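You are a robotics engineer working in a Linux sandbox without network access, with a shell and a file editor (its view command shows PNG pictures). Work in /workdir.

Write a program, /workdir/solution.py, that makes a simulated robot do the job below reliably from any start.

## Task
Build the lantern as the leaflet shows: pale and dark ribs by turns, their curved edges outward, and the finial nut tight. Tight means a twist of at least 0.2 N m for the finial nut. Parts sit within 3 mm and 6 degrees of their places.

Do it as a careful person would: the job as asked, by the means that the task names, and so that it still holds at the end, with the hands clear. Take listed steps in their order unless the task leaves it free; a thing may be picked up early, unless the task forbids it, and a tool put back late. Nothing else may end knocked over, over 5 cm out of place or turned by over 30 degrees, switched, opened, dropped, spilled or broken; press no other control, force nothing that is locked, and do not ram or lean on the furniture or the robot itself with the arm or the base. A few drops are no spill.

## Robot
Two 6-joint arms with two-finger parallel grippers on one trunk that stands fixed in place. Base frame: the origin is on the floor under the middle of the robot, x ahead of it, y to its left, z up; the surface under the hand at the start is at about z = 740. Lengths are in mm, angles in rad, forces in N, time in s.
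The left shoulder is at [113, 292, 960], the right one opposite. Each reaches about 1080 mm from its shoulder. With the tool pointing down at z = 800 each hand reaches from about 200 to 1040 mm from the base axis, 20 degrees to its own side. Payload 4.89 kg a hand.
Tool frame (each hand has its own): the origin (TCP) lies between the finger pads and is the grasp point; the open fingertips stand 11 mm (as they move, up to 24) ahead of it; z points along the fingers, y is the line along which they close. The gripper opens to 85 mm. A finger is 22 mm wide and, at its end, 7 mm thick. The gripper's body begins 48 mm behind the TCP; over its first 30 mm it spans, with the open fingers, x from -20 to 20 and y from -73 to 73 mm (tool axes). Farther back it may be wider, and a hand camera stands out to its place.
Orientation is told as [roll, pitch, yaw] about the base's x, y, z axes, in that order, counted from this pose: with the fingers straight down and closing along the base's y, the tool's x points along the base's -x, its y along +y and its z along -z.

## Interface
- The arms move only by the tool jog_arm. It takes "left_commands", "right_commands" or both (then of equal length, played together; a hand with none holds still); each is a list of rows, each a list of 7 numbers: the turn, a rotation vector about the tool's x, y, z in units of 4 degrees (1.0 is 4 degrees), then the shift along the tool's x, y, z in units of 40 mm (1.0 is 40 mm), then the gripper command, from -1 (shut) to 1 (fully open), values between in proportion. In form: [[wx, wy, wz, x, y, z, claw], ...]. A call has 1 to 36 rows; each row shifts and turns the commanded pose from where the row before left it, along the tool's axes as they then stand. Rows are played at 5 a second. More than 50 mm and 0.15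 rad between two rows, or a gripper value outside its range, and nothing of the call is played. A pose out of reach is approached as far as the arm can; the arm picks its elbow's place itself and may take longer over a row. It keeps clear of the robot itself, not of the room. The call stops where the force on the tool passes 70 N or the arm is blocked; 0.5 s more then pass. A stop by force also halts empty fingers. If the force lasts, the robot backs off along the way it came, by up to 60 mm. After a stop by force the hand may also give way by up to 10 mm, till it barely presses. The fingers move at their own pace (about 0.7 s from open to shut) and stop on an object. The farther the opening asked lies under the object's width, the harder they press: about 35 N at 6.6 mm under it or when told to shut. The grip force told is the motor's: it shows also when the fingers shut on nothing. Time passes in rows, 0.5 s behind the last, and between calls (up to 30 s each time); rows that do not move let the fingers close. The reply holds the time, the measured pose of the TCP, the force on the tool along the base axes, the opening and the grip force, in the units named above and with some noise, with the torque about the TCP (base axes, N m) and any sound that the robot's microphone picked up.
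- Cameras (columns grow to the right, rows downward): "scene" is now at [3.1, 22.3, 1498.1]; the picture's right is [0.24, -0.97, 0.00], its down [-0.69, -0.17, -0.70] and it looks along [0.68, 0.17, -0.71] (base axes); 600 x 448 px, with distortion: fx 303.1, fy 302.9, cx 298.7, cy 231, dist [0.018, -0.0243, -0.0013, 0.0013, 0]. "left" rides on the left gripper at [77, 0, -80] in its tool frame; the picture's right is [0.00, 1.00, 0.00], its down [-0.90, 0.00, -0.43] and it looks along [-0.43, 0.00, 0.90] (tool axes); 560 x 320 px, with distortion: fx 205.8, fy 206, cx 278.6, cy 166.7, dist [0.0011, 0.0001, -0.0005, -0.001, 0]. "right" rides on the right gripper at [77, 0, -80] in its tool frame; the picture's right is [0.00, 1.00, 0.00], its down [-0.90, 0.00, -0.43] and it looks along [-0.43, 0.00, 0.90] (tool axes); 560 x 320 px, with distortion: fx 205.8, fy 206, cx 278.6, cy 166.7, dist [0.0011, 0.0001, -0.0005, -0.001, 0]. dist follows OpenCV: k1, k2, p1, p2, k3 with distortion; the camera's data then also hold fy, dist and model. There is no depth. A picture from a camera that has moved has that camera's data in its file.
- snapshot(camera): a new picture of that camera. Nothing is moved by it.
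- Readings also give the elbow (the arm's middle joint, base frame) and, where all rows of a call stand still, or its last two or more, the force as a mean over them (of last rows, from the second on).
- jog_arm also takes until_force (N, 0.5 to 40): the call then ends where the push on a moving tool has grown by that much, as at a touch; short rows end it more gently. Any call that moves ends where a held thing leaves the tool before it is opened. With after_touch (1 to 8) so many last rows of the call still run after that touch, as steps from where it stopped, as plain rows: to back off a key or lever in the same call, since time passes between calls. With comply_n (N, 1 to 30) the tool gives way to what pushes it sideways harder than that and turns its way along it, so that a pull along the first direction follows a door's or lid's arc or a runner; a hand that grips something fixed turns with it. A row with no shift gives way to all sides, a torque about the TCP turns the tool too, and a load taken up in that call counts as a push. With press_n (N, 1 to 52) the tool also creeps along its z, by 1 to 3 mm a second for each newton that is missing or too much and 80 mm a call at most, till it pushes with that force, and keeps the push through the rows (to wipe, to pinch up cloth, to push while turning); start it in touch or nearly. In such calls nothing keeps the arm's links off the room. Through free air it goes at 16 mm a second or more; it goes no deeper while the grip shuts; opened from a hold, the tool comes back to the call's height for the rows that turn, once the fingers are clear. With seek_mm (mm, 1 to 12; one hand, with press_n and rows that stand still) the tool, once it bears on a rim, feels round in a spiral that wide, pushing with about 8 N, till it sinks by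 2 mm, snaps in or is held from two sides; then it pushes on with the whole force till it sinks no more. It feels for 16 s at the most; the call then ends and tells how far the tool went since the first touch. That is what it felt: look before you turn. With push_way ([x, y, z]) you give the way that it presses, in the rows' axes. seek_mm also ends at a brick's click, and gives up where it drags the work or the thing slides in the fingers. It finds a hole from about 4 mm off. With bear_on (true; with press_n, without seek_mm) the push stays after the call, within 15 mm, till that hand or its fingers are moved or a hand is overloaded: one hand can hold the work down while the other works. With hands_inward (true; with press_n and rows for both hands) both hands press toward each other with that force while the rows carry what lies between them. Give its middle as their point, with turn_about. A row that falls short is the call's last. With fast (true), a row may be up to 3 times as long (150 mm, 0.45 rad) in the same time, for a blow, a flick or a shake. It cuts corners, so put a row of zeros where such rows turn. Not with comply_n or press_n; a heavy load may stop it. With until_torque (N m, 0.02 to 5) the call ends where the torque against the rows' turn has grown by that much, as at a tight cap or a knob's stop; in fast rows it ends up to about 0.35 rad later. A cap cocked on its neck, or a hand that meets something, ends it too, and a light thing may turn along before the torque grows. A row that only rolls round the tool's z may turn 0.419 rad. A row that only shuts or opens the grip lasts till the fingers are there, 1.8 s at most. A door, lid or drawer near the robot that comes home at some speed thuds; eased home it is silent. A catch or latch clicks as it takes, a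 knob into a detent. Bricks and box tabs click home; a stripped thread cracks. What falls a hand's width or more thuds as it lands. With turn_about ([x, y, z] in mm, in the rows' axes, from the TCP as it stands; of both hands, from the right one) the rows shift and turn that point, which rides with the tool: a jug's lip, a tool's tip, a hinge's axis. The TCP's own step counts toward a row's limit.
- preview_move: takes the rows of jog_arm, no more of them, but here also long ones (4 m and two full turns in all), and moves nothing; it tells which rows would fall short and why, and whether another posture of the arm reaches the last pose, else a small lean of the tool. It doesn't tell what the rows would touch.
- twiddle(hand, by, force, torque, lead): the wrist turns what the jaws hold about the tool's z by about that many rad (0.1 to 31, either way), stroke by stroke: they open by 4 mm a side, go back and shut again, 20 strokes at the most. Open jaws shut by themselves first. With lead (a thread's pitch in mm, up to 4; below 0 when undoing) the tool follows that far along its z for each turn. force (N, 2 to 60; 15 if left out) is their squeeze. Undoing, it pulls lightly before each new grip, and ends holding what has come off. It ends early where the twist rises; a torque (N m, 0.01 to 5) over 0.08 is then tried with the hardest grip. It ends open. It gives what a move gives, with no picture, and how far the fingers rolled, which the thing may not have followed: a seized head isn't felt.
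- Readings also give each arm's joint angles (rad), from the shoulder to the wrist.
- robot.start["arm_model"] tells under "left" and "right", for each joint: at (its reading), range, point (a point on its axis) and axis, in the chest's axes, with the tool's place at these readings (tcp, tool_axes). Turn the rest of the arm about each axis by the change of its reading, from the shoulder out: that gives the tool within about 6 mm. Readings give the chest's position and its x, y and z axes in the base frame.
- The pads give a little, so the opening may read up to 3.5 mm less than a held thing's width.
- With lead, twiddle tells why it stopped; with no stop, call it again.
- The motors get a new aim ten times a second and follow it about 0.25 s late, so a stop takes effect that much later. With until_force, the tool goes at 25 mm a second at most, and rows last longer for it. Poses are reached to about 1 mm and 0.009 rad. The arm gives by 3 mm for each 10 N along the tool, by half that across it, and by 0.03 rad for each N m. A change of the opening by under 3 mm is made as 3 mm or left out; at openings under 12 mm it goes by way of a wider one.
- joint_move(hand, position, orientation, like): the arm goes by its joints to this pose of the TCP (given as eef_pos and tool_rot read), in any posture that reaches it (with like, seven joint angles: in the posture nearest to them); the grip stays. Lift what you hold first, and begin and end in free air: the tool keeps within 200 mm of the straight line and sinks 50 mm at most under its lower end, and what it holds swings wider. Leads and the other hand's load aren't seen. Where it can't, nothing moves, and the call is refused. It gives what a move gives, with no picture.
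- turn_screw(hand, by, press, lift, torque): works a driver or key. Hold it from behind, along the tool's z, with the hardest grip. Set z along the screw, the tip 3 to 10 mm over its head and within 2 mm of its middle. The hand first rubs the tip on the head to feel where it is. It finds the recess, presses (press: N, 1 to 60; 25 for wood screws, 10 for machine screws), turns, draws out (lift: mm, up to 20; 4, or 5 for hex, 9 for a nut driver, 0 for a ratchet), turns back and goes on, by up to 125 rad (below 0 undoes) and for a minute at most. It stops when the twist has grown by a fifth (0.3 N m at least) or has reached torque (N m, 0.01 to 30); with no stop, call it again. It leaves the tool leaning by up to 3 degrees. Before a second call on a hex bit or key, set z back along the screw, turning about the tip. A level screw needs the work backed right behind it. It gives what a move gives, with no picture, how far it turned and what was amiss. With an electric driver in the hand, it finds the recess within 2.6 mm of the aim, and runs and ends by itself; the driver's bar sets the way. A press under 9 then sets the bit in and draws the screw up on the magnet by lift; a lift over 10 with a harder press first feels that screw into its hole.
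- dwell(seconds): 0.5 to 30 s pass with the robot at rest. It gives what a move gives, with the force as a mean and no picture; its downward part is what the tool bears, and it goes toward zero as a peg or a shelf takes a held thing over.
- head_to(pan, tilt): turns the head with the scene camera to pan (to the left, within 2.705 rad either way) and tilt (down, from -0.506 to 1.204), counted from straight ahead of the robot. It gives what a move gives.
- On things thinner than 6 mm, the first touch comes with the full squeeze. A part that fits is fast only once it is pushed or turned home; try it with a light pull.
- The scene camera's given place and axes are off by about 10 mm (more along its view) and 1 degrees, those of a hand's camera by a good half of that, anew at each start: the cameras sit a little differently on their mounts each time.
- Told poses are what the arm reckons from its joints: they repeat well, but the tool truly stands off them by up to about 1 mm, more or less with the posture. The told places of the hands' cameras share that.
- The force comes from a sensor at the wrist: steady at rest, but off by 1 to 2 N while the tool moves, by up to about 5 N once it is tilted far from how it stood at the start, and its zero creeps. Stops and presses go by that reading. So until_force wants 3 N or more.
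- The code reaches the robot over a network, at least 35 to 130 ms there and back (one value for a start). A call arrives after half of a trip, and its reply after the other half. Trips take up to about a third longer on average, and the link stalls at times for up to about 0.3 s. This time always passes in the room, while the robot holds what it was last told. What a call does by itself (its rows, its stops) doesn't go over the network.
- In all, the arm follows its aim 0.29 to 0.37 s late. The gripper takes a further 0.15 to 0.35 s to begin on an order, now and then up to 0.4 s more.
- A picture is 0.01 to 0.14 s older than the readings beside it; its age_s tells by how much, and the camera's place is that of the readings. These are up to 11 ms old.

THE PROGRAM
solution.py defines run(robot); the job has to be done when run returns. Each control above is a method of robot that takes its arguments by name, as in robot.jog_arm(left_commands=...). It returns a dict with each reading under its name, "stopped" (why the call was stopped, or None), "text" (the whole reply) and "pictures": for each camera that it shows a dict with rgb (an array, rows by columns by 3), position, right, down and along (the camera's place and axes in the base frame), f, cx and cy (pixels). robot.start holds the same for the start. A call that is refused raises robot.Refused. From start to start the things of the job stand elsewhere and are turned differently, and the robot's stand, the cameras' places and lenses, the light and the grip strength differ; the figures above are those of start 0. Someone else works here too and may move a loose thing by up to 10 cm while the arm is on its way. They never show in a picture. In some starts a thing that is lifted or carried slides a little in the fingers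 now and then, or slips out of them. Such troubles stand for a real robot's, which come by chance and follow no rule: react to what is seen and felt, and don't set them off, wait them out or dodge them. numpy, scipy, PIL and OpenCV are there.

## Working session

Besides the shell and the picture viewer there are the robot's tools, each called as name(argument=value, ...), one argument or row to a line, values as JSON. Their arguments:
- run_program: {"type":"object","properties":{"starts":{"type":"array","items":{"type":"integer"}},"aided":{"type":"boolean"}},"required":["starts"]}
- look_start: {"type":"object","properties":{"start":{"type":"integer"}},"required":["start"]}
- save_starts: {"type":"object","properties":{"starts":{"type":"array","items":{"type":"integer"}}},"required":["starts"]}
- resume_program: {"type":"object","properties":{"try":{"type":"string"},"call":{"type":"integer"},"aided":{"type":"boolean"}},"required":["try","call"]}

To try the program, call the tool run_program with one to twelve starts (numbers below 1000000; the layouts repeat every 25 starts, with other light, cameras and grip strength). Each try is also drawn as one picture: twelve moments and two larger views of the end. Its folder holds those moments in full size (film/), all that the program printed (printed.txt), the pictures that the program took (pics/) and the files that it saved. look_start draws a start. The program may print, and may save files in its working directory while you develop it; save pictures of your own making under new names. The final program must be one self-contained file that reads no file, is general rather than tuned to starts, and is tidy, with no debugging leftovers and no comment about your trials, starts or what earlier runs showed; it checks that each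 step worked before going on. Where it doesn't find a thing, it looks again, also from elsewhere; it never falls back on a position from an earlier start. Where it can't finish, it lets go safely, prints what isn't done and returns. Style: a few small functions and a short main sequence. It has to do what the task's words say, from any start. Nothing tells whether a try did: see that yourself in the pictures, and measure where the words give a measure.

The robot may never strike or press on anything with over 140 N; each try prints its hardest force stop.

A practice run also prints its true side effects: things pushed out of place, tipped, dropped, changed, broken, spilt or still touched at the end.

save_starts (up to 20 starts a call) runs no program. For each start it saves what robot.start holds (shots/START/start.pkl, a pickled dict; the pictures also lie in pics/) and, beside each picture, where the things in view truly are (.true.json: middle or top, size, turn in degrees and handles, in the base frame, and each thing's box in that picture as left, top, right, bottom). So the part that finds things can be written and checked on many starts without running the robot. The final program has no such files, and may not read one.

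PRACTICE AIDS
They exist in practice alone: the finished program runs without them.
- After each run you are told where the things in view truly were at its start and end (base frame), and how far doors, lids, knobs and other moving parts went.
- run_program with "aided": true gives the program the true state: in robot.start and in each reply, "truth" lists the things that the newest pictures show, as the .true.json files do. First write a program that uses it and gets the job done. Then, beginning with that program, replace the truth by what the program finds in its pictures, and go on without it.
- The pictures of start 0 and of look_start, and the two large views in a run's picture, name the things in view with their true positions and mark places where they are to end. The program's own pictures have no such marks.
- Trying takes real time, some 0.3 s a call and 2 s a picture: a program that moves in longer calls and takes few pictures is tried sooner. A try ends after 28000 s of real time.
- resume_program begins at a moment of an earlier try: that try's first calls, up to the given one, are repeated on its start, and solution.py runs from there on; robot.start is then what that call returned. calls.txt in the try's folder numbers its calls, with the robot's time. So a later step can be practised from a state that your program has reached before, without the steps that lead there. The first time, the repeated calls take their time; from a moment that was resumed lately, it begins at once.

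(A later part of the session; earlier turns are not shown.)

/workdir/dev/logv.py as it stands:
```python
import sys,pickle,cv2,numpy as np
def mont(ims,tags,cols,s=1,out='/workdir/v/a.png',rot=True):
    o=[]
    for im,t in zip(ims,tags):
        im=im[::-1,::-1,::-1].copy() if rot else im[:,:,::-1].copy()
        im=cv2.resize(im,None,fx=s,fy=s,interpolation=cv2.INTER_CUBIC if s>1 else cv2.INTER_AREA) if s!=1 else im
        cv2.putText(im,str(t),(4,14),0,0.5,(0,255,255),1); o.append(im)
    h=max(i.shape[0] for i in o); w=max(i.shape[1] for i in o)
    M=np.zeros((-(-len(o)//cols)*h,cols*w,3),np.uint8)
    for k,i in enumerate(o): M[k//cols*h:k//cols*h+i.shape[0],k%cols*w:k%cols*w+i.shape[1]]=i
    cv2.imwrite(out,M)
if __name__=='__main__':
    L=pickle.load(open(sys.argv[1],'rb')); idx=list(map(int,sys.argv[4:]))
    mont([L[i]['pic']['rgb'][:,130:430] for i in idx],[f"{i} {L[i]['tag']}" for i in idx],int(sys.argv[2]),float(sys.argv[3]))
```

```bash
cd /workdir; cat src/d_hand.py; cat dev/see.py
```

```text
# ---------------------------------------------------------------- the hands

class Hand:
    """One arm. The right one mirrors the left, so its paths are planned in a mirror."""

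    def __init__(self, robot, side):
        self.robot, self.side = robot, side
        self.mirror = np.diag([1.0, 1 if side == "left" else -1, 1, 1])
        self.mount = np.eye(4)
        self.part = self.grip = None
        self.read(robot.start)
        self.aim, self.opening = self.tool, WIDE_OPEN

    def read(self, reply):
        reading = lambda name: reply[f"{self.side}_{name}"]
        turn = Rotation.from_euler("xyz", reading("tool_rot")).as_rotvec()
        self.reply, self.tool = reply, pose(reading("eef_pos"), turn) @ pose(turn=Y * np.pi)
        self.gap, self.force = reading("finger_gap"), np.array(reading("contact_force"))

    def call(self, control, **arguments):
        try:
            self.read(getattr(self.robot, control)(**arguments))
        except self.robot.Refused as refusal:
            self.aim = self.tool
            raise Trouble(f"{control} was refused: {refusal}")
        if self.reply.get("stopped"):
            self.aim = self.tool
        if self.part:
            self.part.pose = self.tool @ inv(self.grip.pose)
            if "left the tool" in (self.reply.get("stopped") or "") or self.gap < self.grip.width - 3.5:
                self.part = None
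                raise Trouble("it slipped out of the fingers")

    def mirrored(self, T):
        return self.mirror @ T @ self.mirror

    def play(self, poses, **options):
        """Runs through poses that lie close together. Tells whether nothing stopped it."""
        for first in range(0, len(poses), 36):
            rows = []
            for T in poses[first:first + 36]:
                step, self.aim = inv(self.aim) @ T, T
                rows.append(np.r_[turn_of(step) / (4 * DEG), step[:3, 3] / 40, 2 * self.opening / WIDE_OPEN - 1].tolist())
            self.call("jog_arm", **{f"{self.side}_commands": rows}, **options)
            if self.reply["stopped"]:
                return False
        return True

    def line(self, A, B, step):
        return [self.mirrored(T) for T in between(self.mirrored(A), self.mirrored(B), step)]

    def go(self, *path, step=40):
        """Moves through free air, resting a moment at each corner."""
        free = self.play([T for A, B in zip((self.aim,) + path, path) for T in self.line(A, B, step) + [B]])
        if free and norm((self.tool - self.aim)[:3, 3]) > 3:
            free = self.play([self.aim] * 4)
        if not free or norm((self.tool - self.aim)[:3, 3]) > 6:
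            self.aim = self.tool
            raise Trouble(f"the {self.side} hand was held up")

    def feel(self, T, force, step=4):
        """Moves slowly toward T until it touches something. Tells whether it got there freely."""
        return self.play(self.line(self.aim, T, step), until_force=force)

    def settle(self, T, point):
        """Corrects the aim until this point of the tool's frame is, seen from above, where T puts it."""
        for _ in range(4):
            error = apply(T, point) - apply(self.tool, point)
            if norm(error[:2]) < 0.45:
                break
            self.play([pose(0.8 * error) @ self.aim])

    def seek(self):
        """Feels round for a hole under the held part and pushes it in."""
        self.play([self.aim] * 3, press_n=8, seek_mm=4, push_way=(-self.tool[2, :3]).tolist())
        self.aim = self.tool

    def open(self, gap):
        self.part, self.opening = None, gap
        self.play([self.aim])

    def shut_on(self, part, width):
        self.opening = 0
        self.play([self.aim])
        for _ in range(3):
            if self.reply[f"{self.side}_finger_force"] < 10:
                self.play([self.aim] * 2)
        self.grip = Grip(inv(part.pose) @ self.tool, self.gap, 0)
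        if abs(self.gap - width) > 3.5:
            self.grip = self.grip._replace(width=width)
            raise Trouble("the fingers didn't shut on it")
        self.part = part

    def look(self):
        self.call("snapshot", camera=self.side)
        return View(self.reply["pictures"][self.side], self.tool, self.gap, self.mount)
import pickle,sys,glob,time
sys.path.insert(0,'/workdir/dev')
import os
for f in sorted(glob.glob('/workdir/src/[a-z]_*.py')): exec(compile(open(f).read(),f,'exec'))
from logv import mont
np.set_printoptions(suppress=True,precision=2,linewidth=170)
SETS=sorted(glob.glob('/workdir/runs/01[12]_start*'),key=lambda s:s[-3:])
def load(d):
    L=pickle.load(open(d+'/log.pkl','rb')); mount=np.eye(4)
    for e in L: e['v']=View(e['pic'],e['T'],e['gap'],mount)
    return L
def true(L,name,last=False):
    for e in (L[::-1] if last else L):
        for t in e['truth'] or []:
            if name in t['name']: return t
def draw(e,items,s=4,half=None,mask=False):
    v=e['v']; im=cv2.resize(e['pic']['rgb'],None,fx=s,fy=s,interpolation=cv2.INTER_CUBIC); c=None
    if mask: im[cv2.resize(v.free,None,fx=s,fy=s,interpolation=0)==0,0]=120
    for kind,P in items:
        k,p,n,off,w,sh,due=match(v,MODELS[kind],P[None],1,2)
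        uv=(v.project(apply(P,p))+.5)*s-.5
        for q,a,d in zip(uv,sh,due): cv2.circle(im,tuple(np.rint(q*8).astype(int)),8 if s>2 else 4,(0,255,0) if a>.5 else (255,0,0) if d>.4 else (0,0,255),-1,cv2.LINE_AA,3)
        if c is None: c=(v.project(apply(P,middle_of(kind)))*s).astype(int)
    if half:
        im=cv2.getRectSubPix(im,(2*half,2*half),tuple(map(float,c)))
    return im
def calibrated(d):
    L=load(d); t=true(L,'foot'); F=pose([*t['centre'][:2],776],Z*t['yaw']*DEG)
    F=calibrate([e['v'] for e in L if e['tag']=='calib'],F)
    for e in L: e['v'].ignore()
    return L,F

def from_truth(kind,t,views):
    c=np.array(t['centre']); starts=[pose(c,heading(a)*t['tilt']*DEG)@pose(-middle_of(kind),Z*(t['yaw']+y)*DEG) for a in np.arange(12)*np.pi/6 for y in ((0,15,30) if kind=='crown' else (0,))]
    P=fit(kind,views,starts); sc=likeness(kind,views,P); return P[np.argmax(sc)],sc.max()
def tilt(P): return np.arccos(np.clip(P[2,2],-1,1))/DEG
```

```bash
cd /workdir; cat dev/t2.py; cat dev/head.py; cat dev/c1.py; cat dev/logv.py
```

```text
np.set_printoptions(suppress=True,precision=1)
LOG=[]; TR=[]
class Hand:
    def __init__(s,robot,side):
        s.robot,s.side=robot,side; s.read(robot.start); s.aim=s.T.copy(); s.claw=1.0
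    def read(s,r):
        s.reply=r; h=s.side
        s.T=pose(r[h+'_eef_pos'],Rotation.from_euler('xyz',r[h+'_tool_rot']).as_rotvec())@pose(turn=Y*np.pi)
        s.gap=r[h+'_finger_gap']; s.force=np.array(r[h+'_contact_force'])
        TR.append(dict(t=r['t'],T=s.T,gap=s.gap,F=s.force,stopped=r.get('stopped'),truth=r.get('truth'),n=len(LOG)))
        for l in r['text'].split('\n'):
            if not l.startswith(('t:','left_','right_','chest','head','left joints allow','right joints allow','taken')): P('   NOTE',l[:300])
    def show(s,tag):
        r=s.reply;h=s.side
        P(tag,s.T[:3,3],'err',s.T[:3,3]-s.aim[:3,3],'F',r[h+'_contact_force'],'gap',s.gap,r[h+'_finger_force'],'t',r['t'],r['stopped'])
    def play(s,poses,**k):
        for i in range(0,len(poses),36):
            rows=[]
            for T in poses[i:i+36]:
                D=inv(s.aim)@T; rows.append([*map(float,turn_of(D)/(4*DEG)),*map(float,D[:3,3]/40),s.claw]); s.aim=T
            s.read(s.robot.jog_arm(**{s.side+'_commands':rows},**k))
            if s.reply['stopped'] or 'press_n' in k: s.aim=s.T.copy(); return False
        return True
    def go(s,*Ts,step=40,**k):
        Q=[];A=s.aim
        for T in Ts: Q+=between(A,T,step); A=T
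        ok=s.play(Q,**k)
        if ok and norm(s.T[:3,3]-A[:3,3])>2 and not k:
            s.show('short'); s.aim=s.T.copy(); s.play(between(s.aim,A))
        return ok
    def grip(s,g):
        s.claw=float(g/42.5-1); s.play([s.aim]); s.show('grip')
    def snap(s,tag=''):
        r=s.robot.snapshot(camera=s.side); s.truth=r.get('truth')
        LOG.append(dict(tag=tag,T=s.T,gap=s.gap,pic=r['pictures'][s.side],truth=s.truth)); P('snap',len(LOG)-1,tag)
    def settle(s,T,point):
        for i in range(4):
            e=apply(T,point)-apply(s.T,point)
            if norm(e[:2])<.5: break
            s.play([pose(e*.8)@s.aim])
    def high(s,T,z=1040):
        H=T.copy(); H[2,3]=max(z,T[2,3])
        while spare_reach(H)<10: H[:2,3]-=5*unit(H[:2,3]-SHOULDER[:2])
        return H
    def via(s,T,z=1040): return s.go(s.high(s.aim,z),s.high(T,z),T)
OUT=[]
def P(*a): OUT.append(' '.join(map(str,a)))
def grasp(kind,yaw,lean,height):
    w={'crown':28}.get(kind) or 2*SIZE[kind][0]
    x=9*np.clip(lean/.45,-1,1)
    return hand_pose(Z*(height+(11-abs(x))*abs(np.sin(lean))),yaw,lean)@pose([-x,0,-fingertip(w)]),w
def near(H,name,p):
    c=[t for t in H.truth if name in t['name']]
    return min(c,key=lambda t:norm(np.array(t['centre'])-p)) if c else None
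def inhand(H,name,c0,G,tag):
    want=apply(H.T@inv(G),c0); t=near(H,name,want)
    if t is None: print(tag,name,'not seen; gap',H.gap); return None
    d=np.array(t['centre'])-want
    P('INHAND',tag,name,d,t['tilt'],t['yaw'],H.gap)
    if norm(d)>2.5 or t['tilt']>2: print(tag,name,'off',d,'tilt',t['tilt'],'gap',H.gap)
    return d
def run(robot):
    import pickle
    try: main(robot)
    finally: pickle.dump(LOG,open('log.pkl','wb')); pickle.dump(TR,open('tr.pkl','wb')); open('out.txt','w').write('\n'.join(OUT))
def main(robot):
    H=Hand(robot,'left'); R=Hand(robot,'right')
    R.play([pose(np.array([-150,-400,50])*k/12)@R.T for k in range(1,13)])
    tr={t['name'].split()[-1]:t for t in robot.start['truth']}
    f=tr['feeder']['centre']; F=pose([728.3+f[0]-559,290.2+f[1]+142,776])
    B=F@pose(turn=Z*-135*DEG)
    H.go(hand_pose(apply(B,[0,0,340]),-45*DEG)); H.snap('survey')
    for t in H.truth: tr[t['name'].split()[-1]]=t
    ribs=list({tuple(t['centre']):t for t in robot.start['truth']+H.truth if 'rib' in t['name']}.values())
    def place_of(t):
        if 'rib' in t['name']: return pose([*t['centre'][:2],751],Z*t['yaw']*DEG)
        return pose([*t['centre'][:2],t['centre'][2]-t['size'][2]/2])
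    W={k:solids_of(k,place_of(tr[k])) for k in SIZE if k in tr}
    for i,t in enumerate(ribs): W[i]=solids_of('rib',place_of(t))
    W['fix']=[drum(F,66,-26,0),drum(F,3.5,0,154),box(B,(-272,-60,-26),(-244,130,-10)),box(B,(244,-60,-26),(272,130,-10))]
    def do(k,lean,height):
        if k not in tr or tr[k]['tilt']>6: return
        P_=place_of(tr[k]); own=W.pop(k); S=sum(W.values(),[])
        def score(y):
            G,w=grasp(k,y,lean,height); T=P_@G
            if not reachable(T) or not reachable(pose(Z*50)@T): return -99
            return min(clearance(np.vstack([moved(pose(Z*d)@T,np.vstack([BODY_BALLS,finger_balls(min(85,w+18))])),arm_balls(pose(Z*d)@T)]),S) for d in (0,30,60))
        ys=np.arange(-180,180,10)*DEG; sc=[min(score(y),20)-abs(y+.5) for y in ys]; y=ys[np.argmax(sc)]
        if max(sc)<2: W[k]=own; return
        G,w=grasp(k,y,lean,height); P('==',k,y/DEG,max(sc))
        T=P_@G; H.claw=min(85,w+18)/42.5-1
        H.via(pose(Z*50)@T); H.snap(k+' pre'); t=near(H,k,0)
        if t and norm(np.subtract(t['centre'],tr[k]['centre']))>2: print('MOVED',k,tr[k]['centre'],t['centre'],t['tilt']); tr[k]=t; W[k]=solids_of(k,place_of(t)); return do(k,lean,height)
        if not H.go(T,step=10,until_force=8): H.show('down')
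        H.grip(0); G=inv(P_)@H.T; c0=Z*SIZE[k][1]/2
        H.go(pose(Z*40)@H.aim); H.show('lift'); H.snap(k+' lifted'); inhand(H,k,c0,G,'lifted')
        yaw=-45*DEG-y
        if k=='crown': yaw=(np.round((tr[k]['yaw']*DEG+yaw)/(np.pi/4))*np.pi/4)-tr[k]['yaw']*DEG
        at=lambda z: F@pose(Z*z,Z*yaw)@G
        if not H.via(at(165),1060 if k=='shade' else 1020): print('stop',k,H.reply['stopped'])
        H.show('carried'); H.snap(k+' hover'); d=inhand(H,k,c0,G,'hover')
        if H.gap<10 or d is None: return
        G=pose(-(pose(turn=-Z*yaw)[:3,:3]@d))@G
        H.go(at(158)); H.settle(at(158),inv(G)[:3,3])
        ok=H.go(pose(-Z*14)@H.aim,step=3,until_force=4); H.show('enter')
        if k=='nut': H.grip(50); H.go(pose(Z*80)@H.aim); return
        if not ok: ok=H.go(pose(-Z*8)@H.aim,step=3,until_force=5); H.show('enter2')
        if not ok:
            H.play([H.aim]*3,press_n=8,seek_mm=5,push_way=list(map(float,-H.T[2,:3]))); H.show('seek')
        d=H.T[2,3]-at(SEAT[k])[2,3]
        H.go(pose(-Z*(d+4))@H.aim,step=10,until_force=8); H.show('seat %.1f'%(H.T[2,3]-at(SEAT[k])[2,3]))
        H.grip(min(85,w+14)); H.go(H.aim@pose([0,0,-50]),pose(Z*50)@H.aim@pose([0,0,-70])); H.snap(k+' done')
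    def rib(i,a):
        t=ribs[i]; P_=place_of(t)@pose([RIBX,0,0]); P('== rib',t['name'],t['centre'],a)
        flip=abs(a)<10
        for lean in (0,10,15,20,25):
            G=hand_pose([0,0,97],0 if flip else np.pi,lean*DEG*(1 if flip else -1))@pose([0,0,-24.3])
            if reachable(pose(Z*25)@P_@G): break
        T=P_@G; H.claw=24/42.5-1; P('lean',lean,twist_of(T))
        H.via(H.high(T,T[2,3]+45),1020); H.snap('rib pre'); q=near(H,'rib',t['centre'])
        if q and norm(np.subtract(q['centre'],t['centre']))>2: print('MOVED rib',t['centre'],q['centre'],q['tilt']); return
        H.go(pose(Z*32)@T,T,step=10,until_force=8); H.show('down')
        H.grip(0); G=inv(P_)@H.T; c0=np.array([3.5,0,62])
        H.go(pose(Z*22)@H.aim,step=8); H.show('lift')
        at=lambda z,r=50: F@pose(turn=Z*a*DEG)@pose([r,0,z])@G
        if not H.go(H.high(H.aim,1060),H.high(at(3),1060),at(40,56),at(10)): print('stop rib',H.reply['stopped'])
        H.show('carried'); H.snap('rib hover'); d=inhand(H,'rib',c0,G,'hover')
        del W[i]
        if H.gap<2.5: H.go(H.high(H.aim)); return
        H.go(at(3)); H.settle(at(3),inv(G)[:3,3])
        ok=H.go(pose(-Z*22)@H.aim,step=3,until_force=5); H.show('in %.1f'%(H.T[2,3]-at(-15)[2,3]))
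        if H.T[2,3]-at(-15)[2,3]>5:
            H.play([H.aim]*3,press_n=8,seek_mm=4,push_way=list(map(float,-H.T[2,:3]))); H.show('seek %.1f'%(H.T[2,3]-at(-15)[2,3]))
        H.grip(20); H.go(pose(Z*60)@H.aim)
    do('puck',40*DEG,2); do('ring',40*DEG,2); do('shade',33*DEG,70)
    order=sorted(range(len(ribs)),key=lambda i:('dark' in ribs[i]['name'],ribs[i]['centre'][0]))
    for i,a in zip(order,[90,180,0,-90,45,135,-135,-45]):
        rib(i,a)
    W['fix'].append(drum(F,72,0,120)); H.via(hand_pose(apply(B,[0,-30,250]),-.8)); H.snap('ribs')
    do('crown',0,8); do('roof',0,1.5); do('nut',0,2)
    H.via(hand_pose(apply(B,[0,0,340]),-45*DEG)); H.snap('end')
RIBX=-3.5
np.set_printoptions(suppress=True,precision=1)
class Hand:
    def __init__(s,robot,side):
        s.robot,s.side=robot,side; s.read(robot.start); s.aim=s.T.copy(); s.claw=1.0
    def read(s,r):
        s.reply=r; h=s.side
        s.T=pose(r[h+'_eef_pos'],Rotation.from_euler('xyz',r[h+'_tool_rot']).as_rotvec())@pose(turn=Y*np.pi)
        s.gap=r[h+'_finger_gap']; s.force=np.array(r[h+'_contact_force'])
        for l in r['text'].split('\n'):
            if not l.startswith(('t:','left_','right_','chest','head','left joints allow','right joints allow','taken')): print('   NOTE',l[:400])
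    def show(s,tag):
        r=s.reply;h=s.side
        print(tag,s.T[:3,3],'err',s.T[:3,3]-s.aim[:3,3],'F',r[h+'_contact_force'],'M',r[h+'_moment'],'gap',s.gap,r[h+'_finger_force'],'t',r['t'],r['stopped'])
    def play(s,poses,**k):
        for i in range(0,len(poses),36):
            rows=[]
            for T in poses[i:i+36]:
                D=inv(s.aim)@T; rows.append([*map(float,turn_of(D)/(4*DEG)),*map(float,D[:3,3]/40),s.claw]); s.aim=T
            s.read(s.robot.jog_arm(**{s.side+'_commands':rows},**k))
            if s.reply['stopped'] or 'press_n' in k: s.aim=s.T.copy(); return False
        return True
    def go(s,*Ts,step=48,**k):
        P=[];A=s.aim
        for T in Ts: P+=between(A,T,step,.14); A=T
        P.append(A)
        ok=s.play(P,**k)
        if ok and norm(s.T[:3,3]-A[:3,3])>2 and not k:
            s.show('short'); s.aim=s.T.copy(); s.play(between(s.aim,A))
        return ok
    def grip(s,g):
        s.claw=float(g/42.5-1); s.play([s.aim]); s.show('grip')
    def snap(s,tag=''):
        r=s.robot.snapshot(camera=s.side); s.truth=r.get('truth')
        LOG.append(dict(tag=tag,T=s.T,gap=s.gap,pic=r['pictures'][s.side],truth=s.truth))
    def settle(s,T,point):
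        for i in range(5):
            e=apply(T,point)-apply(s.T,point)
            if norm(e[:2])<.45: break
            s.play([pose(e*.8)@s.aim])
        print('settle',i,apply(T,point)-apply(s.T,point))
    def high(s,T,z=1040):
        H=T.copy(); H[2,3]=max(z,T[2,3])
        while spare_reach(H)<10: H[:2,3]-=5*unit(H[:2,3]-SHOULDER[:2])
        return H
    def via(s,T,z=1040): s.go(s.high(s.aim,z),s.high(T,z),T)
LOG=[]
def grasp(kind,yaw,lean,height):
    w={'crown':28}.get(kind) or 2*SIZE[kind][0]
    x=9*np.clip(lean/.45,-1,1)
    return hand_pose(Z*(height+(11-abs(x))*abs(np.sin(lean))),yaw,lean)@pose([-x,0,-fingertip(w)]),w
def thing(H,name):
    for t in H.truth:
        if name in t['name']: print('   TRUE',t['name'],t['centre'],t['yaw'],t['tilt'],t['foot_top_z'])
def run(robot):
    import pickle
    try: main(robot)
    finally: pickle.dump(LOG,open('log.pkl','wb'))
def main(robot):
    H=Hand(robot,'left'); R=Hand(robot,'right')
    R.play([pose(np.array([-150,-400,50])*k/10)@R.T for k in range(1,11)])
    tr={t['name'].split()[-1]:t for t in robot.start['truth']}
    f=tr['feeder']['centre']; F=pose([728.3+f[0]-559,290.2+f[1]+142,776])
    B=F@pose(turn=Z*-135*DEG)
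    def at(cam,yaw,lean):
        T=hand_pose(cam,yaw*DEG,lean*DEG)@pose([-77,0,80]); return H.high(T,0)
    def aimed(P,yaw,lean,d,off=10):
        T=hand_pose(P,yaw*DEG,lean*DEG); return at(apply(T,[d*np.sin(off*DEG),0,-d*np.cos(off*DEG)]),yaw,lean)
    H.go(hand_pose([600,280,1100],0)); H.snap('lookout')
    for u,n,lean in((190,-70,8),(0,10,0),(-190,-70,8)):
        H.go(at(apply(B,[u,n,364]),-45,lean)); H.snap('survey')
    for yaw,lean,d,off in((135,0,290,15),(45,-20,290,25),(-45,0,290,20),(-135,0,290,5),(-45,35,270,0)):
        H.go(aimed(F[:3,3],yaw,lean,d,off)); H.snap('calib')
    T=aimed(F[:3,3],-45,35,185,8); H.go(T); H.snap('calib'); H.go(pose(Z*120)@T)
    for t in H.truth: tr[t['name'].split()[-1]]=t
    for k in ('nut','ring','crown','roof','shade','puck'):
        if k not in tr: continue
        c=np.array(tr[k]['centre']); far=norm(c[:2]-SHOULDER[:2])
        lean=0 if far<850 else 15 if far<930 else 25
        T=aimed(c,-20,lean,255 if k!='shade' else 230,20)
        T=H.high(T,965 if norm(T[:2,3]-F[:2,3])<200 or lean else 905)
        H.go(H.high(H.aim,975),H.high(T,975),T); H.snap(k)
import sys,pickle,cv2,numpy as np
def mont(ims,tags,cols,s=1,out='/workdir/v/a.png',rot=True):
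    o=[]
    for im,t in zip(ims,tags):
        im=im[::-1,::-1,::-1].copy() if rot else im[:,:,::-1].copy()
        im=cv2.resize(im,None,fx=s,fy=s,interpolation=cv2.INTER_CUBIC if s>1 else cv2.INTER_AREA) if s!=1 else im
        cv2.putText(im,str(t),(4,14),0,0.5,(0,255,255),1); o.append(im)
    h=max(i.shape[0] for i in o); w=max(i.shape[1] for i in o)
    M=np.zeros((-(-len(o)//cols)*h,cols*w,3),np.uint8)
    for k,i in enumerate(o): M[k//cols*h:k//cols*h+i.shape[0],k%cols*w:k%cols*w+i.shape[1]]=i
    cv2.imwrite(out,M)
if __name__=='__main__':
    L=pickle.load(open(sys.argv[1],'rb')); idx=list(map(int,sys.argv[4:]))
    mont([L[i]['pic']['rgb'][:,130:430] for i in idx],[f"{i} {L[i]['tag']}" for i in idx],int(sys.argv[2]),float(sys.argv[3]))
```

View /workdir/start0/pics/000_scene.png

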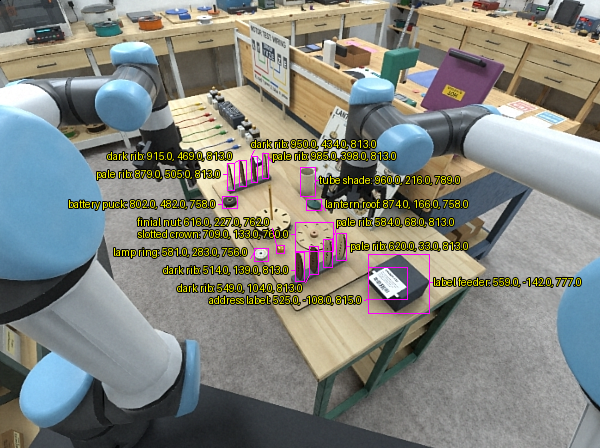

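```bash
cd /workdir; ls v runs | head -80; for r in runs/00*; do echo $r $(ls $r/pics | wc -l); done; ls shots/0 shots/0/pics; cat shots/0/pics/*scene.true.json | head -c 2500
```

```text
runs:
002_start1
004_start1
005_start1
006_start1
007_start1
008_start15
009_start15
010_start15
011_start100
011_start102
011_start106
011_start108
012_start101
012_start104
012_start105
012_start107
012_start112
012_start113
012_start114
012_start117
012_start118
012_start120
012_start121
012_start123
013_start200
013_start201
013_start203
013_start204
013_start209
013_start210
013_start215
013_start216
013_start217
013_start224

v:
a.png
b.png
c.png
runs/002_start1 6
runs/004_start1 24
runs/005_start1 42
runs/006_start1 42
runs/007_start1 6
runs/008_start15 6
runs/009_start15 204
shots/0:
pics
start.pkl

shots/0/pics:
000_left.json
000_left.png
000_left.true.json
000_right.json
000_right.png
000_right.true.json
000_scene.json
000_scene.png
000_scene.true.json
{"time_s": 0.0, "things": [{"name": "battery puck", "centre": [802.0, 482.0, 758.0], "size": [51.0, 51.0, 17.0], "yaw": 50.0, "tilt": 0, "foot_top_z": [750.0, 767.0], "box": [222, 196, 237, 208]}, {"name": "lamp ring", "centre": [581.0, 283.0, 756.0], "size": [42.0, 42.0, 12.0], "yaw": -13.0, "tilt": 0, "foot_top_z": [750.0, 762.0], "box": [254, 248, 268, 261]}, {"name": "tube shade", "centre": [960.0, 216.0, 789.0], "size": [59.0, 59.0, 98.0], "yaw": 27.0, "tilt": 0, "foot_top_z": [740.0, 838.0], "box": [300, 167, 315, 196]}, {"name": "pale rib", "centre": [879.0, 505.0, 813.0], "size": [35.0, 6.0, 124.0], "yaw": 45.0, "tilt": 0, "foot_top_z": [751.0, 875.0], "box": [227, 163, 234, 190]}, {"name": "dark rib", "centre": [549.0, 104.0, 813.0], "size": [35.0, 6.0, 124.0], "yaw": -135.0, "tilt": 0, "foot_top_z": [751.0, 875.0], "box":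 [309, 246, 318, 274]}, {"name": "pale rib", "centre": [584.0, 68.0, 813.0], "size": [35.0, 6.0, 124.0], "yaw": -135.0, "tilt": 0, "foot_top_z": [751.0, 875.0], "box": [323, 239, 332, 267]}, {"name": "dark rib", "centre": [915.0, 469.0, 813.0], "size": [35.0, 6.0, 124.0], "yaw": 45.0, "tilt": 0, "foot_top_z": [751.0, 875.0], "box": [239, 160, 246, 186]}, {"name": "pale rib", "centre": [985.0, 398.0, 813.0], "size": [35.0, 6.0, 124.0], "yaw": 45.0, "tilt": 0, "foot_top_z": [751.0, 875.0], "box": [262, 153, 268, 178]}, {"name": "dark rib", "centre": [514.0, 139.0, 813.0], "size": [35.0, 6.0, 124.0], "yaw": -135.0, "tilt": 0, "foot_top_z": [751.0, 875.0], "box": [295, 252, 304, 281]}, {"name": "pale rib", "centre": [620.0, 33.0, 813.0], "size": [35.0, 6.0, 124.0], "yaw": -135.0, "tilt": 0, "foot_top_z": [751.0, 875.0], "box": [336, 233, 346, 260]}, {"name": "dark rib", "centre": [950.0, 434.0, 813.0], "size": [35.0, 6.0, 124.0], "yaw": 45.0, "tilt": 0, "foot_top_z": [751.0, 875.0], "box": [251, 156, 257, 182]}, {"name": "slotted crown", "centre": [709.0, 133.0, 760.0], "size": [132.0, 132.0, 20.0], "yaw": -135.0, "tilt": 0, "foot_top_z": [750.0, 770.0], "box": [295, 222, 333, 251]}, {"name": "lantern roof", "centre": [874.0, 166.0, 758.0], "size": [58.0, 58.0, 22.0], "yaw": 84.0, "tilt": 14, "foot_top_z": [737.0, 778.0], "box": [306, 199, 321, 210]}, {"name": "finial nut", "centre": [616.0, 227.0, 762.0], "size": [27.0, 27.0, 24.0], "yaw": -40.0, "tilt": 0, "foot_top_z": [750.0, 774.0], "box": [276, 245, 284, 253]}, {"name": "address label", "centre": [525.0, -108.0, 815.0], "size": [80.0, 70.0, 0.0], "yaw": -135.0, "tilt": 0, "foot
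```

```bash
cd /workdir; ls runs/002_start1/pics runs/004_start1/pics; python3 - <<'E'
import pickle,sys
sys.path.insert(0,'dev')
from logv import mont
import glob,cv2
fs=sorted(glob.glob('runs/00[24]_start1/pics/*.png'))
ims=[cv2.imread(f)[:,:,::-1] for f in fs]
mont(ims,[f[5:] for f in fs],4,0.5,rot=False)
E
```

```text
runs/002_start1/pics:
000_left.json
000_left.png
000_right.json
000_right.png
000_scene.json
000_scene.png

runs/004_start1/pics:
000_left.json
000_left.png
000_right.json
000_right.png
000_scene.json
000_scene.png
002_scene.json
002_scene.png
005_left.json
005_left.png
008_left.json
008_left.png
010_left.json
010_left.png
012_left.json
012_left.png
014_left.json
014_left.png
017_left.json
017_left.png
019_left.json
019_left.png
021_left.json
021_left.png
```

View /workdir/v/a.png

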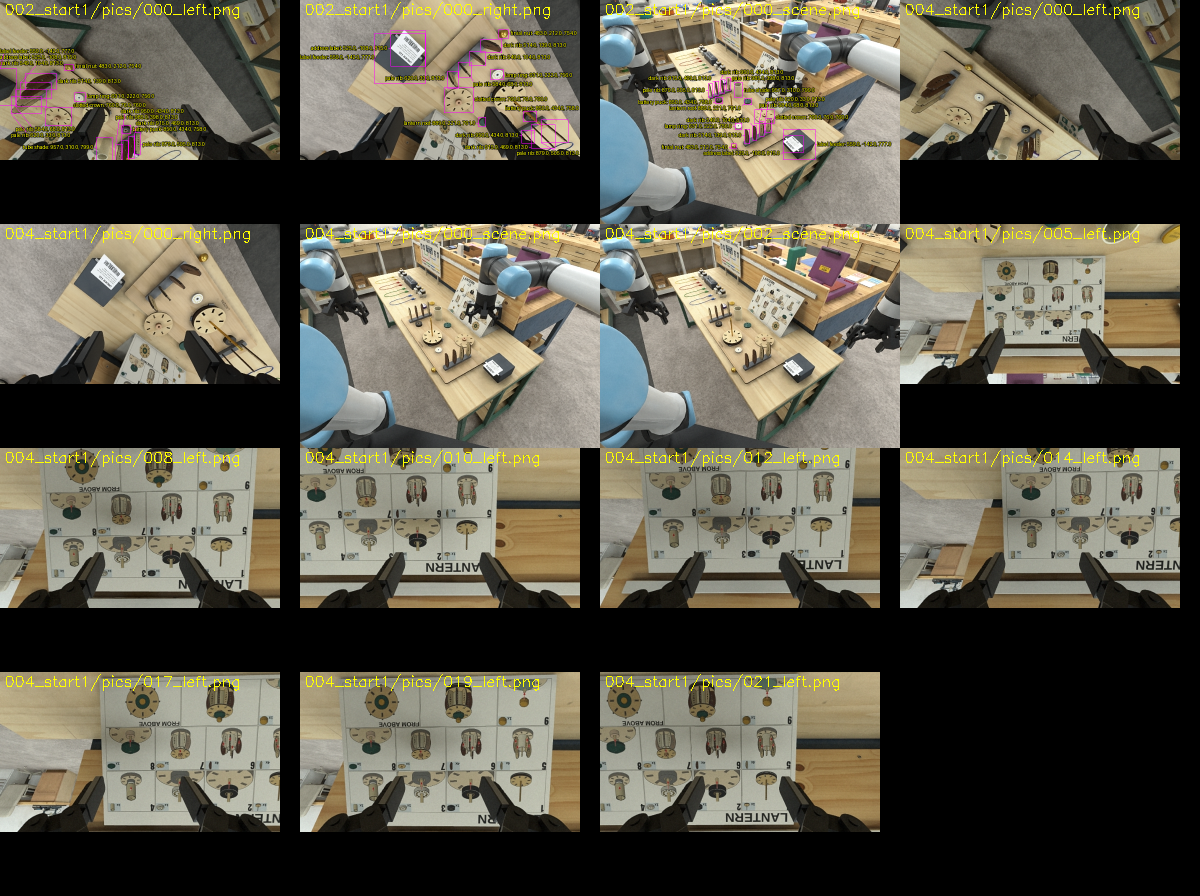

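```bash
cd /workdir; python3 - <<'E'
import cv2
im=cv2.imread('runs/004_start1/pics/019_left.png')[::-1,::-1][:, 70:450]
cv2.imwrite('v/a.png',cv2.resize(im,None,fx=3.5,fy=3.5,interpolation=cv2.INTER_CUBIC))
E
```

```text
(no output)
```

View /workdir/v/a.png

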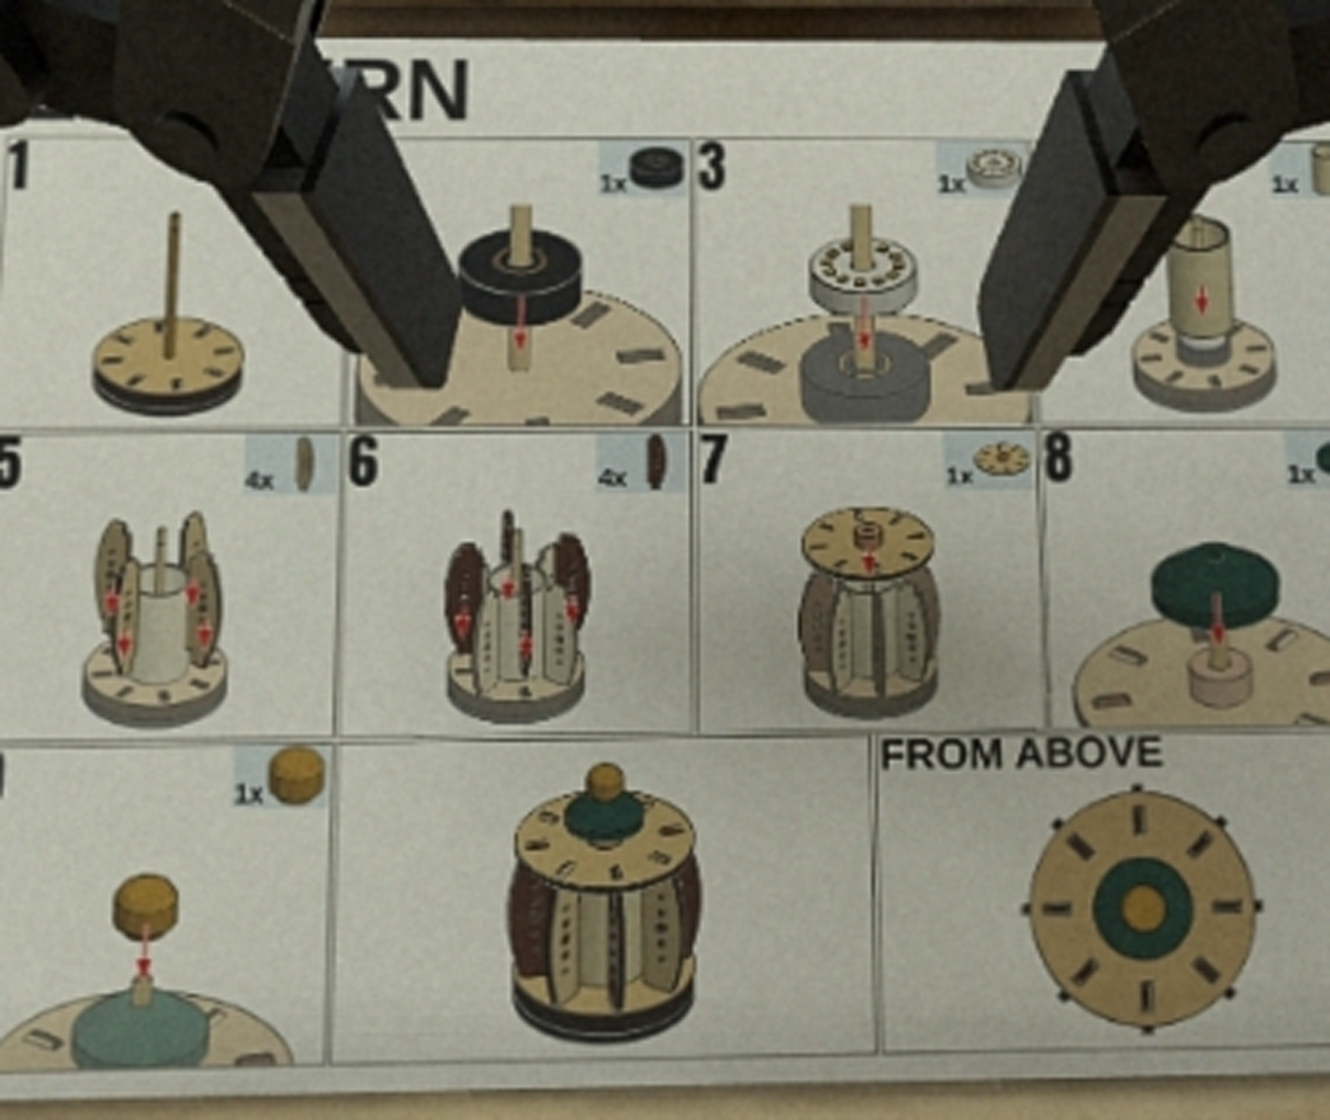

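```bash
cd /workdir; for s in 200 201 203 209 215 216 217; do echo "--- $s"; awk '/== crown/,/== roof/' runs/013_start$s/out.txt | grep -E "^(enter|seek|seat|INHAND|   NOTE)" | cut -c1-220; done; grep -h -A1 -B1 "^seek" runs/013_start20[03]/out.txt | cut -c1-260 | head -40; grep -h NOTE runs/013_*/out.txt | sed 's/[-0-9.]\+/N/g' | sort | uniq -c | sort -rn | head -20
```

```text
--- 200
INHAND lifted crown [ 0.1 -0.2 -0.1] 0 -135.0 27.5
INHAND hover crown [-0.7 -0.3  0.3] 0 -135.0 27.5
   NOTE stopped in row 4 (left hand): the force on the tool changed by as much as was asked; the commanded pose now lies on the row's line, as far along as the tool got
enter [729.6 289.2 960.4] err [0. 0. 0.] F [-0.1, 0.0, -1.1] gap 27.5 38.4 t 378.1 stopped in row 4 (left hand): the force on the tool changed by as much as was asked; the commanded pose now lies on the row's line, as fa
   NOTE stopped in row 3 (left hand): the force on the tool changed by as much as was asked; the commanded pose now lies on the row's line, as far along as the tool got
enter2 [729.7 289.  960.3] err [0. 0. 0.] F [-0.3, 0.0, -0.9] gap 27.5 39.4 t 379.1 stopped in row 3 (left hand): the force on the tool changed by as much as was asked; the commanded pose now lies on the row's line, as f
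   NOTE the left tool went since the first touch: [-0.3, -0.5, -52.2]
   NOTE stopped in row 3 (left hand): it sank and bears again, or is held from two sides; the commanded pose is now the measured one
seek [729.4 288.6 908.1] err [0. 0. 0.] F [-0.3, -0.1, 0.9] gap 27.5 38.9 t 384.6 stopped in row 3 (left hand): it sank and bears again, or is held from two sides; the commanded pose is now the measured one
   NOTE stopped in row 1 (left hand): the force on the tool changed by as much as was asked; the commanded pose now lies on the row's line, as far along as the tool got
seat 0.2 [729.4 288.6 908.1] err [0. 0. 0.] F [-0.2, 0.0, 0.7] gap 27.5 38.5 t 385.8 stopped in row 1 (left hand): the force on the tool changed by as much as was asked; the commanded pose now lies on the row's line, as 
INHAND lifted nut [-0.4 -0.1  0.3] 0 -40.0 26.9
INHAND hover nut [-0.2  0.7 -0.4] 0 -65.0 26.9
   NOTE stopped in row 4 (left hand): the force on the tool changed by as much as was asked; the commanded pose now lies on the row's line, as far along as the tool got
enter [728.8 289.2 954.7] err [0. 0. 0.] F [0.0, -0.4, -0.9] gap 26.9 38.3 t 403.1 stopped in row 4 (left hand): the force on the tool changed by as much as was asked; the commanded pose now lies on the row's line, as fa
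--- 201
INHAND lifted crown [ 0.  -0.3  0.2] 0 116.0 27.2
INHAND hover crown [ 0.  -0.5 -0.2] 0 90.0 27.2
   NOTE stopped in row 5 (left hand): the force on the tool changed by as much as was asked; the commanded pose now lies on the row's line, as far along as the tool got
enter [728.1 290.3 960.1] err [0. 0. 0.] F [0.7, 0.6, -0.8] gap 27.2 24.4 t 353.9 stopped in row 5 (left hand): the force on the tool changed by as much as was asked; the commanded pose now lies on the row's line, as far
enter2 [728.1 290.7 953.2] err [0.  0.4 1.1] F [2.8, 1.1, 2.0] gap 27.2 25.2 t 355.2 None
   NOTE stopped in row 5 (left hand): the force on the tool changed by as much as was asked; the commanded pose now lies on the row's line, as far along as the tool got
seat -0.1 [728.2 290.6 908.1] err [0. 0. 0.] F [-0.4, 0.2, 1.6] gap 27.5 25.2 t 358.2 stopped in row 5 (left hand): the force on the tool changed by as much as was asked; the commanded pose now lies on the row's line, as
--- 203
INHAND lifted crown [ 0.   0.1 -0.9] 0 117.0 27.6
INHAND hover crown [-0.5  0.7 -0.7] 0 90.0 27.6
enter [728.9 289.2 952.1] err [ 0.2 -0.5 -0. ] F [-0.4, -0.1, -0.2] gap 27.6 38.0 t 387.0 None
   NOTE stopped in row 5 (left hand): the force on the tool changed by as much as was asked; the commanded pose now lies on the row's line, as far along as the tool got
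seat -0.6 [729.4 289.2 907.5] err [0. 0. 0.] F [0.0, 0.0, 1.6] gap 27.2 37.6 t 389.9 stopped in row 5 (left hand): the force on the tool changed by as much as was asked; the commanded pose now lies on the row's line, as 
--- 209
--- 215
INHAND lifted crown [ 0.   0.  -0.3] 0 148.0 28.1
INHAND hover crown [0.6 0.6 0.3] 0 135.0 28.1
enter [728.9 289.5 951.9] err [ 0.2 -0.3  0.4] F [-0.2, 0.1, -0.4] gap 28.1 41.1 t 334.4 None
   NOTE stopped in row 5 (left hand): the force on the tool changed by as much as was asked; the commanded pose now lies on the row's line, as far along as the tool got
seat 0.1 [729.7 289.5 907.6] err [0. 0. 0.] F [-0.4, 0.4, 0.8] gap 28.1 41.0 t 337.2 stopped in row 5 (left hand): the force on the tool changed by as much as was asked; the commanded pose now lies on the row's line, as 
--- 216
INHAND lifted crown [-0.5 -0.2  0.4] 0 -103.0 27.6
INHAND hover crown [-0.8 -0.2 -0.3] 0 -135.0 27.6
enter [729.2 288.9 951.3] err [ 0.7  0.  -0.4] F [-0.3, -0.2, -0.6] gap 27.6 29.2 t 366.5 None
   NOTE stopped in row 5 (left hand): the force on the tool changed by as much as was asked; the commanded pose now lies on the row's line, as far along as the tool got
seat -0.5 [728.9 288.7 907.4] err [0. 0. 0.] F [-0.4, -0.1, 0.8] gap 27.6 28.4 t 369.3 stopped in row 5 (left hand): the force on the tool changed by as much as was asked; the commanded pose now lies on the row's line, a
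--- 217
INHAND lifted crown [-0.6  0.3 -0. ] 0 -135.0 27.6
INHAND hover crown [ 0.2 -0.1 -0.7] 0 -135.0 27.6
enter [729.  290.2 953.1] err [ 0.  -0.2  0.6] F [-0.7, -0.3, -0.7] gap 27.6 37.1 t 366.4 None
   NOTE stopped in row 5 (left hand): the force on the tool changed by as much as was asked; the commanded pose now lies on the row's line, as far along as the tool got
seat -0.7 [729.  290.1 908.1] err [0. 0. 0.] F [-0.6, -1.1, 0.4] gap 27.6 38.1 t 369.3 stopped in row 5 (left hand): the force on the tool changed by as much as was asked; the commanded pose now lies on the row's line, a
INHAND lifted nut [-0.5 -0.1  0.3] 0 100.0 26.9
INHAND hover nut [ 0.6 -0.1  0. ] 1 85.0 26.9
   NOTE stopped in row 5 (left hand): the force on the tool changed by as much as was asked; the commanded pose now lies on the row's line, as far along as the tool got
enter [728.8 289.6 950.7] err [0. 0. 0.] F [-0.3, -0.9, 0.9] gap 26.9 37.5 t 390.8 stopped in row 5 (left hand): the force on the tool changed by as much as was asked; the commanded pose now lies on the row's line, as fa
   NOTE the left tool went since the first touch: [-1.6, -0.1, -0.5]
seek -0.5 [675.9 289.6 881.2] err [0. 0. 0.] F [2.3, -1.2, 7.2] gap 6.1 37.6 t 148.7 None
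grip [675.9 289.7 881.2] err [0.  0.1 0. ] F [0.4, 0.2, -0.4] gap 20.1 0.0 t 150.4 None
--
   NOTE stopped in row 3 (left hand): it sank and bears again, or is held from two sides; the commanded pose is now the measured one
seek 0.2 [779.2 289.8 882.3] err [0. 0. 0.] F [-0.4, 0.4, -0.1] gap 6.1 37.4 t 174.2 stopped in row 3 (left hand): it sank and bears again, or is held from two sides; the commanded pose is now the measured one
grip [779.2 289.9 882.3] err [0.  0.1 0. ] F [-0.1, 0.5, -0.2] gap 20.1 0.2 t 175.5 None
--
   NOTE the left tool went since the first touch: [-1.1, -4.9, -0.1]
seek -0.1 [727.4 239.8 881.7] err [0. 0. 0.] F [0.7, 11.1, 8.0] gap 6.1 37.1 t 218.7 None
grip [727.5 240.7 881.7] err [0.1 0.9 0. ] F [0.5, 0.1, -0.2] gap 20.1 0.0 t 221.0 None
--
   NOTE stopped in row 3 (left hand): it sank and bears again, or is held from two sides; the commanded pose is now the measured one
seek 0.1 [762.4 324.2 882.4] err [0. 0. 0.] F [-0.2, 0.5, 0.9] gap 6.1 37.0 t 248.6 stopped in row 3 (left hand): it sank and bears again, or is held from two sides; the commanded pose is now the measured one
grip [762.5 324.1 882.4] err [ 0.1 -0.1  0. ] F [0.1, 0.3, 0.1] gap 20.1 0.0 t 249.9 None
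--
   NOTE stopped in row 3 (left hand): it sank and bears again, or is held from two sides; the commanded pose is now the measured one
seek 0.4 [693.4 253.5 882.1] err [0. 0. 0.] F [-0.2, 0.3, 0.2] gap 6.1 37.5 t 302.4 stopped in row 3 (left hand): it sank and bears again, or is held from two sides; the commanded pose is now the measured one
grip [693.4 253.5 882. ] err [ 0.   0.  -0.1] F [0.0, 0.0, 0.3] gap 20.1 0.1 t 303.7 None
--
   NOTE the left tool went since the first touch: [-0.4, -0.1, -0.4]
seek -0.3 [763.  253.9 882.5] err [0. 0. 0.] F [0.9, -0.8, 5.2] gap 6.1 37.5 t 352.9 None
grip [762.9 254.2 882.6] err [-0.1  0.3  0.1] F [-0.3, 0.1, -0.3] gap 20.1 0.1 t 354.6 None
--
   NOTE stopped in row 3 (left hand): it sank and bears again, or is held from two sides; the commanded pose is now the measured one
seek [729.4 288.6 908.1] err [0. 0. 0.] F [-0.3, -0.1, 0.9] gap 27.5 38.9 t 384.6 stopped in row 3 (left hand): it sank and bears again, or is held from two sides; the commanded pose is now the measured one
   NOTE stopped in row 1 (left hand): the force on the tool changed by as much as was asked; the commanded pose now lies on the row's line, as far along as the tool got
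--
   NOTE the left tool went since the first touch: [0.6, -3.6, -0.7]
seek -0.8 [678.6 287.5 881.8] err [0. 0. 0.] F [0.7, 6.3, 9.3] gap 6.0 36.8 t 157.0 None
grip [678.4 287.7 881.7] err [-0.2  0.2 -0.1] F [0.7, 0.5, 0.5] gap 20.0 0.0 t 158.9 None
--
   NOTE stopped in row 3 (left hand): it sank and bears again, or is held from two sides; the commanded pose is now the measured one
seek 0.3 [781.  290.  881.3] err [0. 0. 0.] F [0.4, 0.0, 0.7] gap 6.0 36.4 t 180.2 stopped in row 3 (left hand): it sank and bears again, or is held from two sides; the commanded pose is now the measured one
grip [781.  290.  881.3] err [0. 0. 0.] F [0.2, 0.0, 0.6] gap 20.0 0.0 t 181.5 None
--
   NOTE stopped in row 3 (left hand): it sank and bears again, or is held from two sides; the commanded pose is now the measured one
seek 0.2 [728.8 244.1 881.5] err [0. 0. 0.] F [0.5, -0.3, 0.4] gap 6.0 36.0 t 210.0 stopped in row 3 (left hand): it sank and bears again, or is held from two sides; the commanded pose is now the measured one
grip [728.9 244.1 881.5] err [0.1 0.  0. ] F [0.1, -0.2, 0.3] gap 20.0 0.0 t 211.6 None
--
    120    NOTE stopped in row N (left hand): the force on the tool changed by as much as was asked; the commanded pose now lies on the row's line, as far along as the tool got
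     47    NOTE the left tool went since the first touch: [N, N, N]
     25    NOTE stopped in row N (left hand): it sank and bears again, or is held from two sides; the commanded pose is now the measured one
      5    NOTE stopped in row N (left hand): the held thing left the tool; the commanded pose is now the measured one
      4    NOTE heard: thud
```

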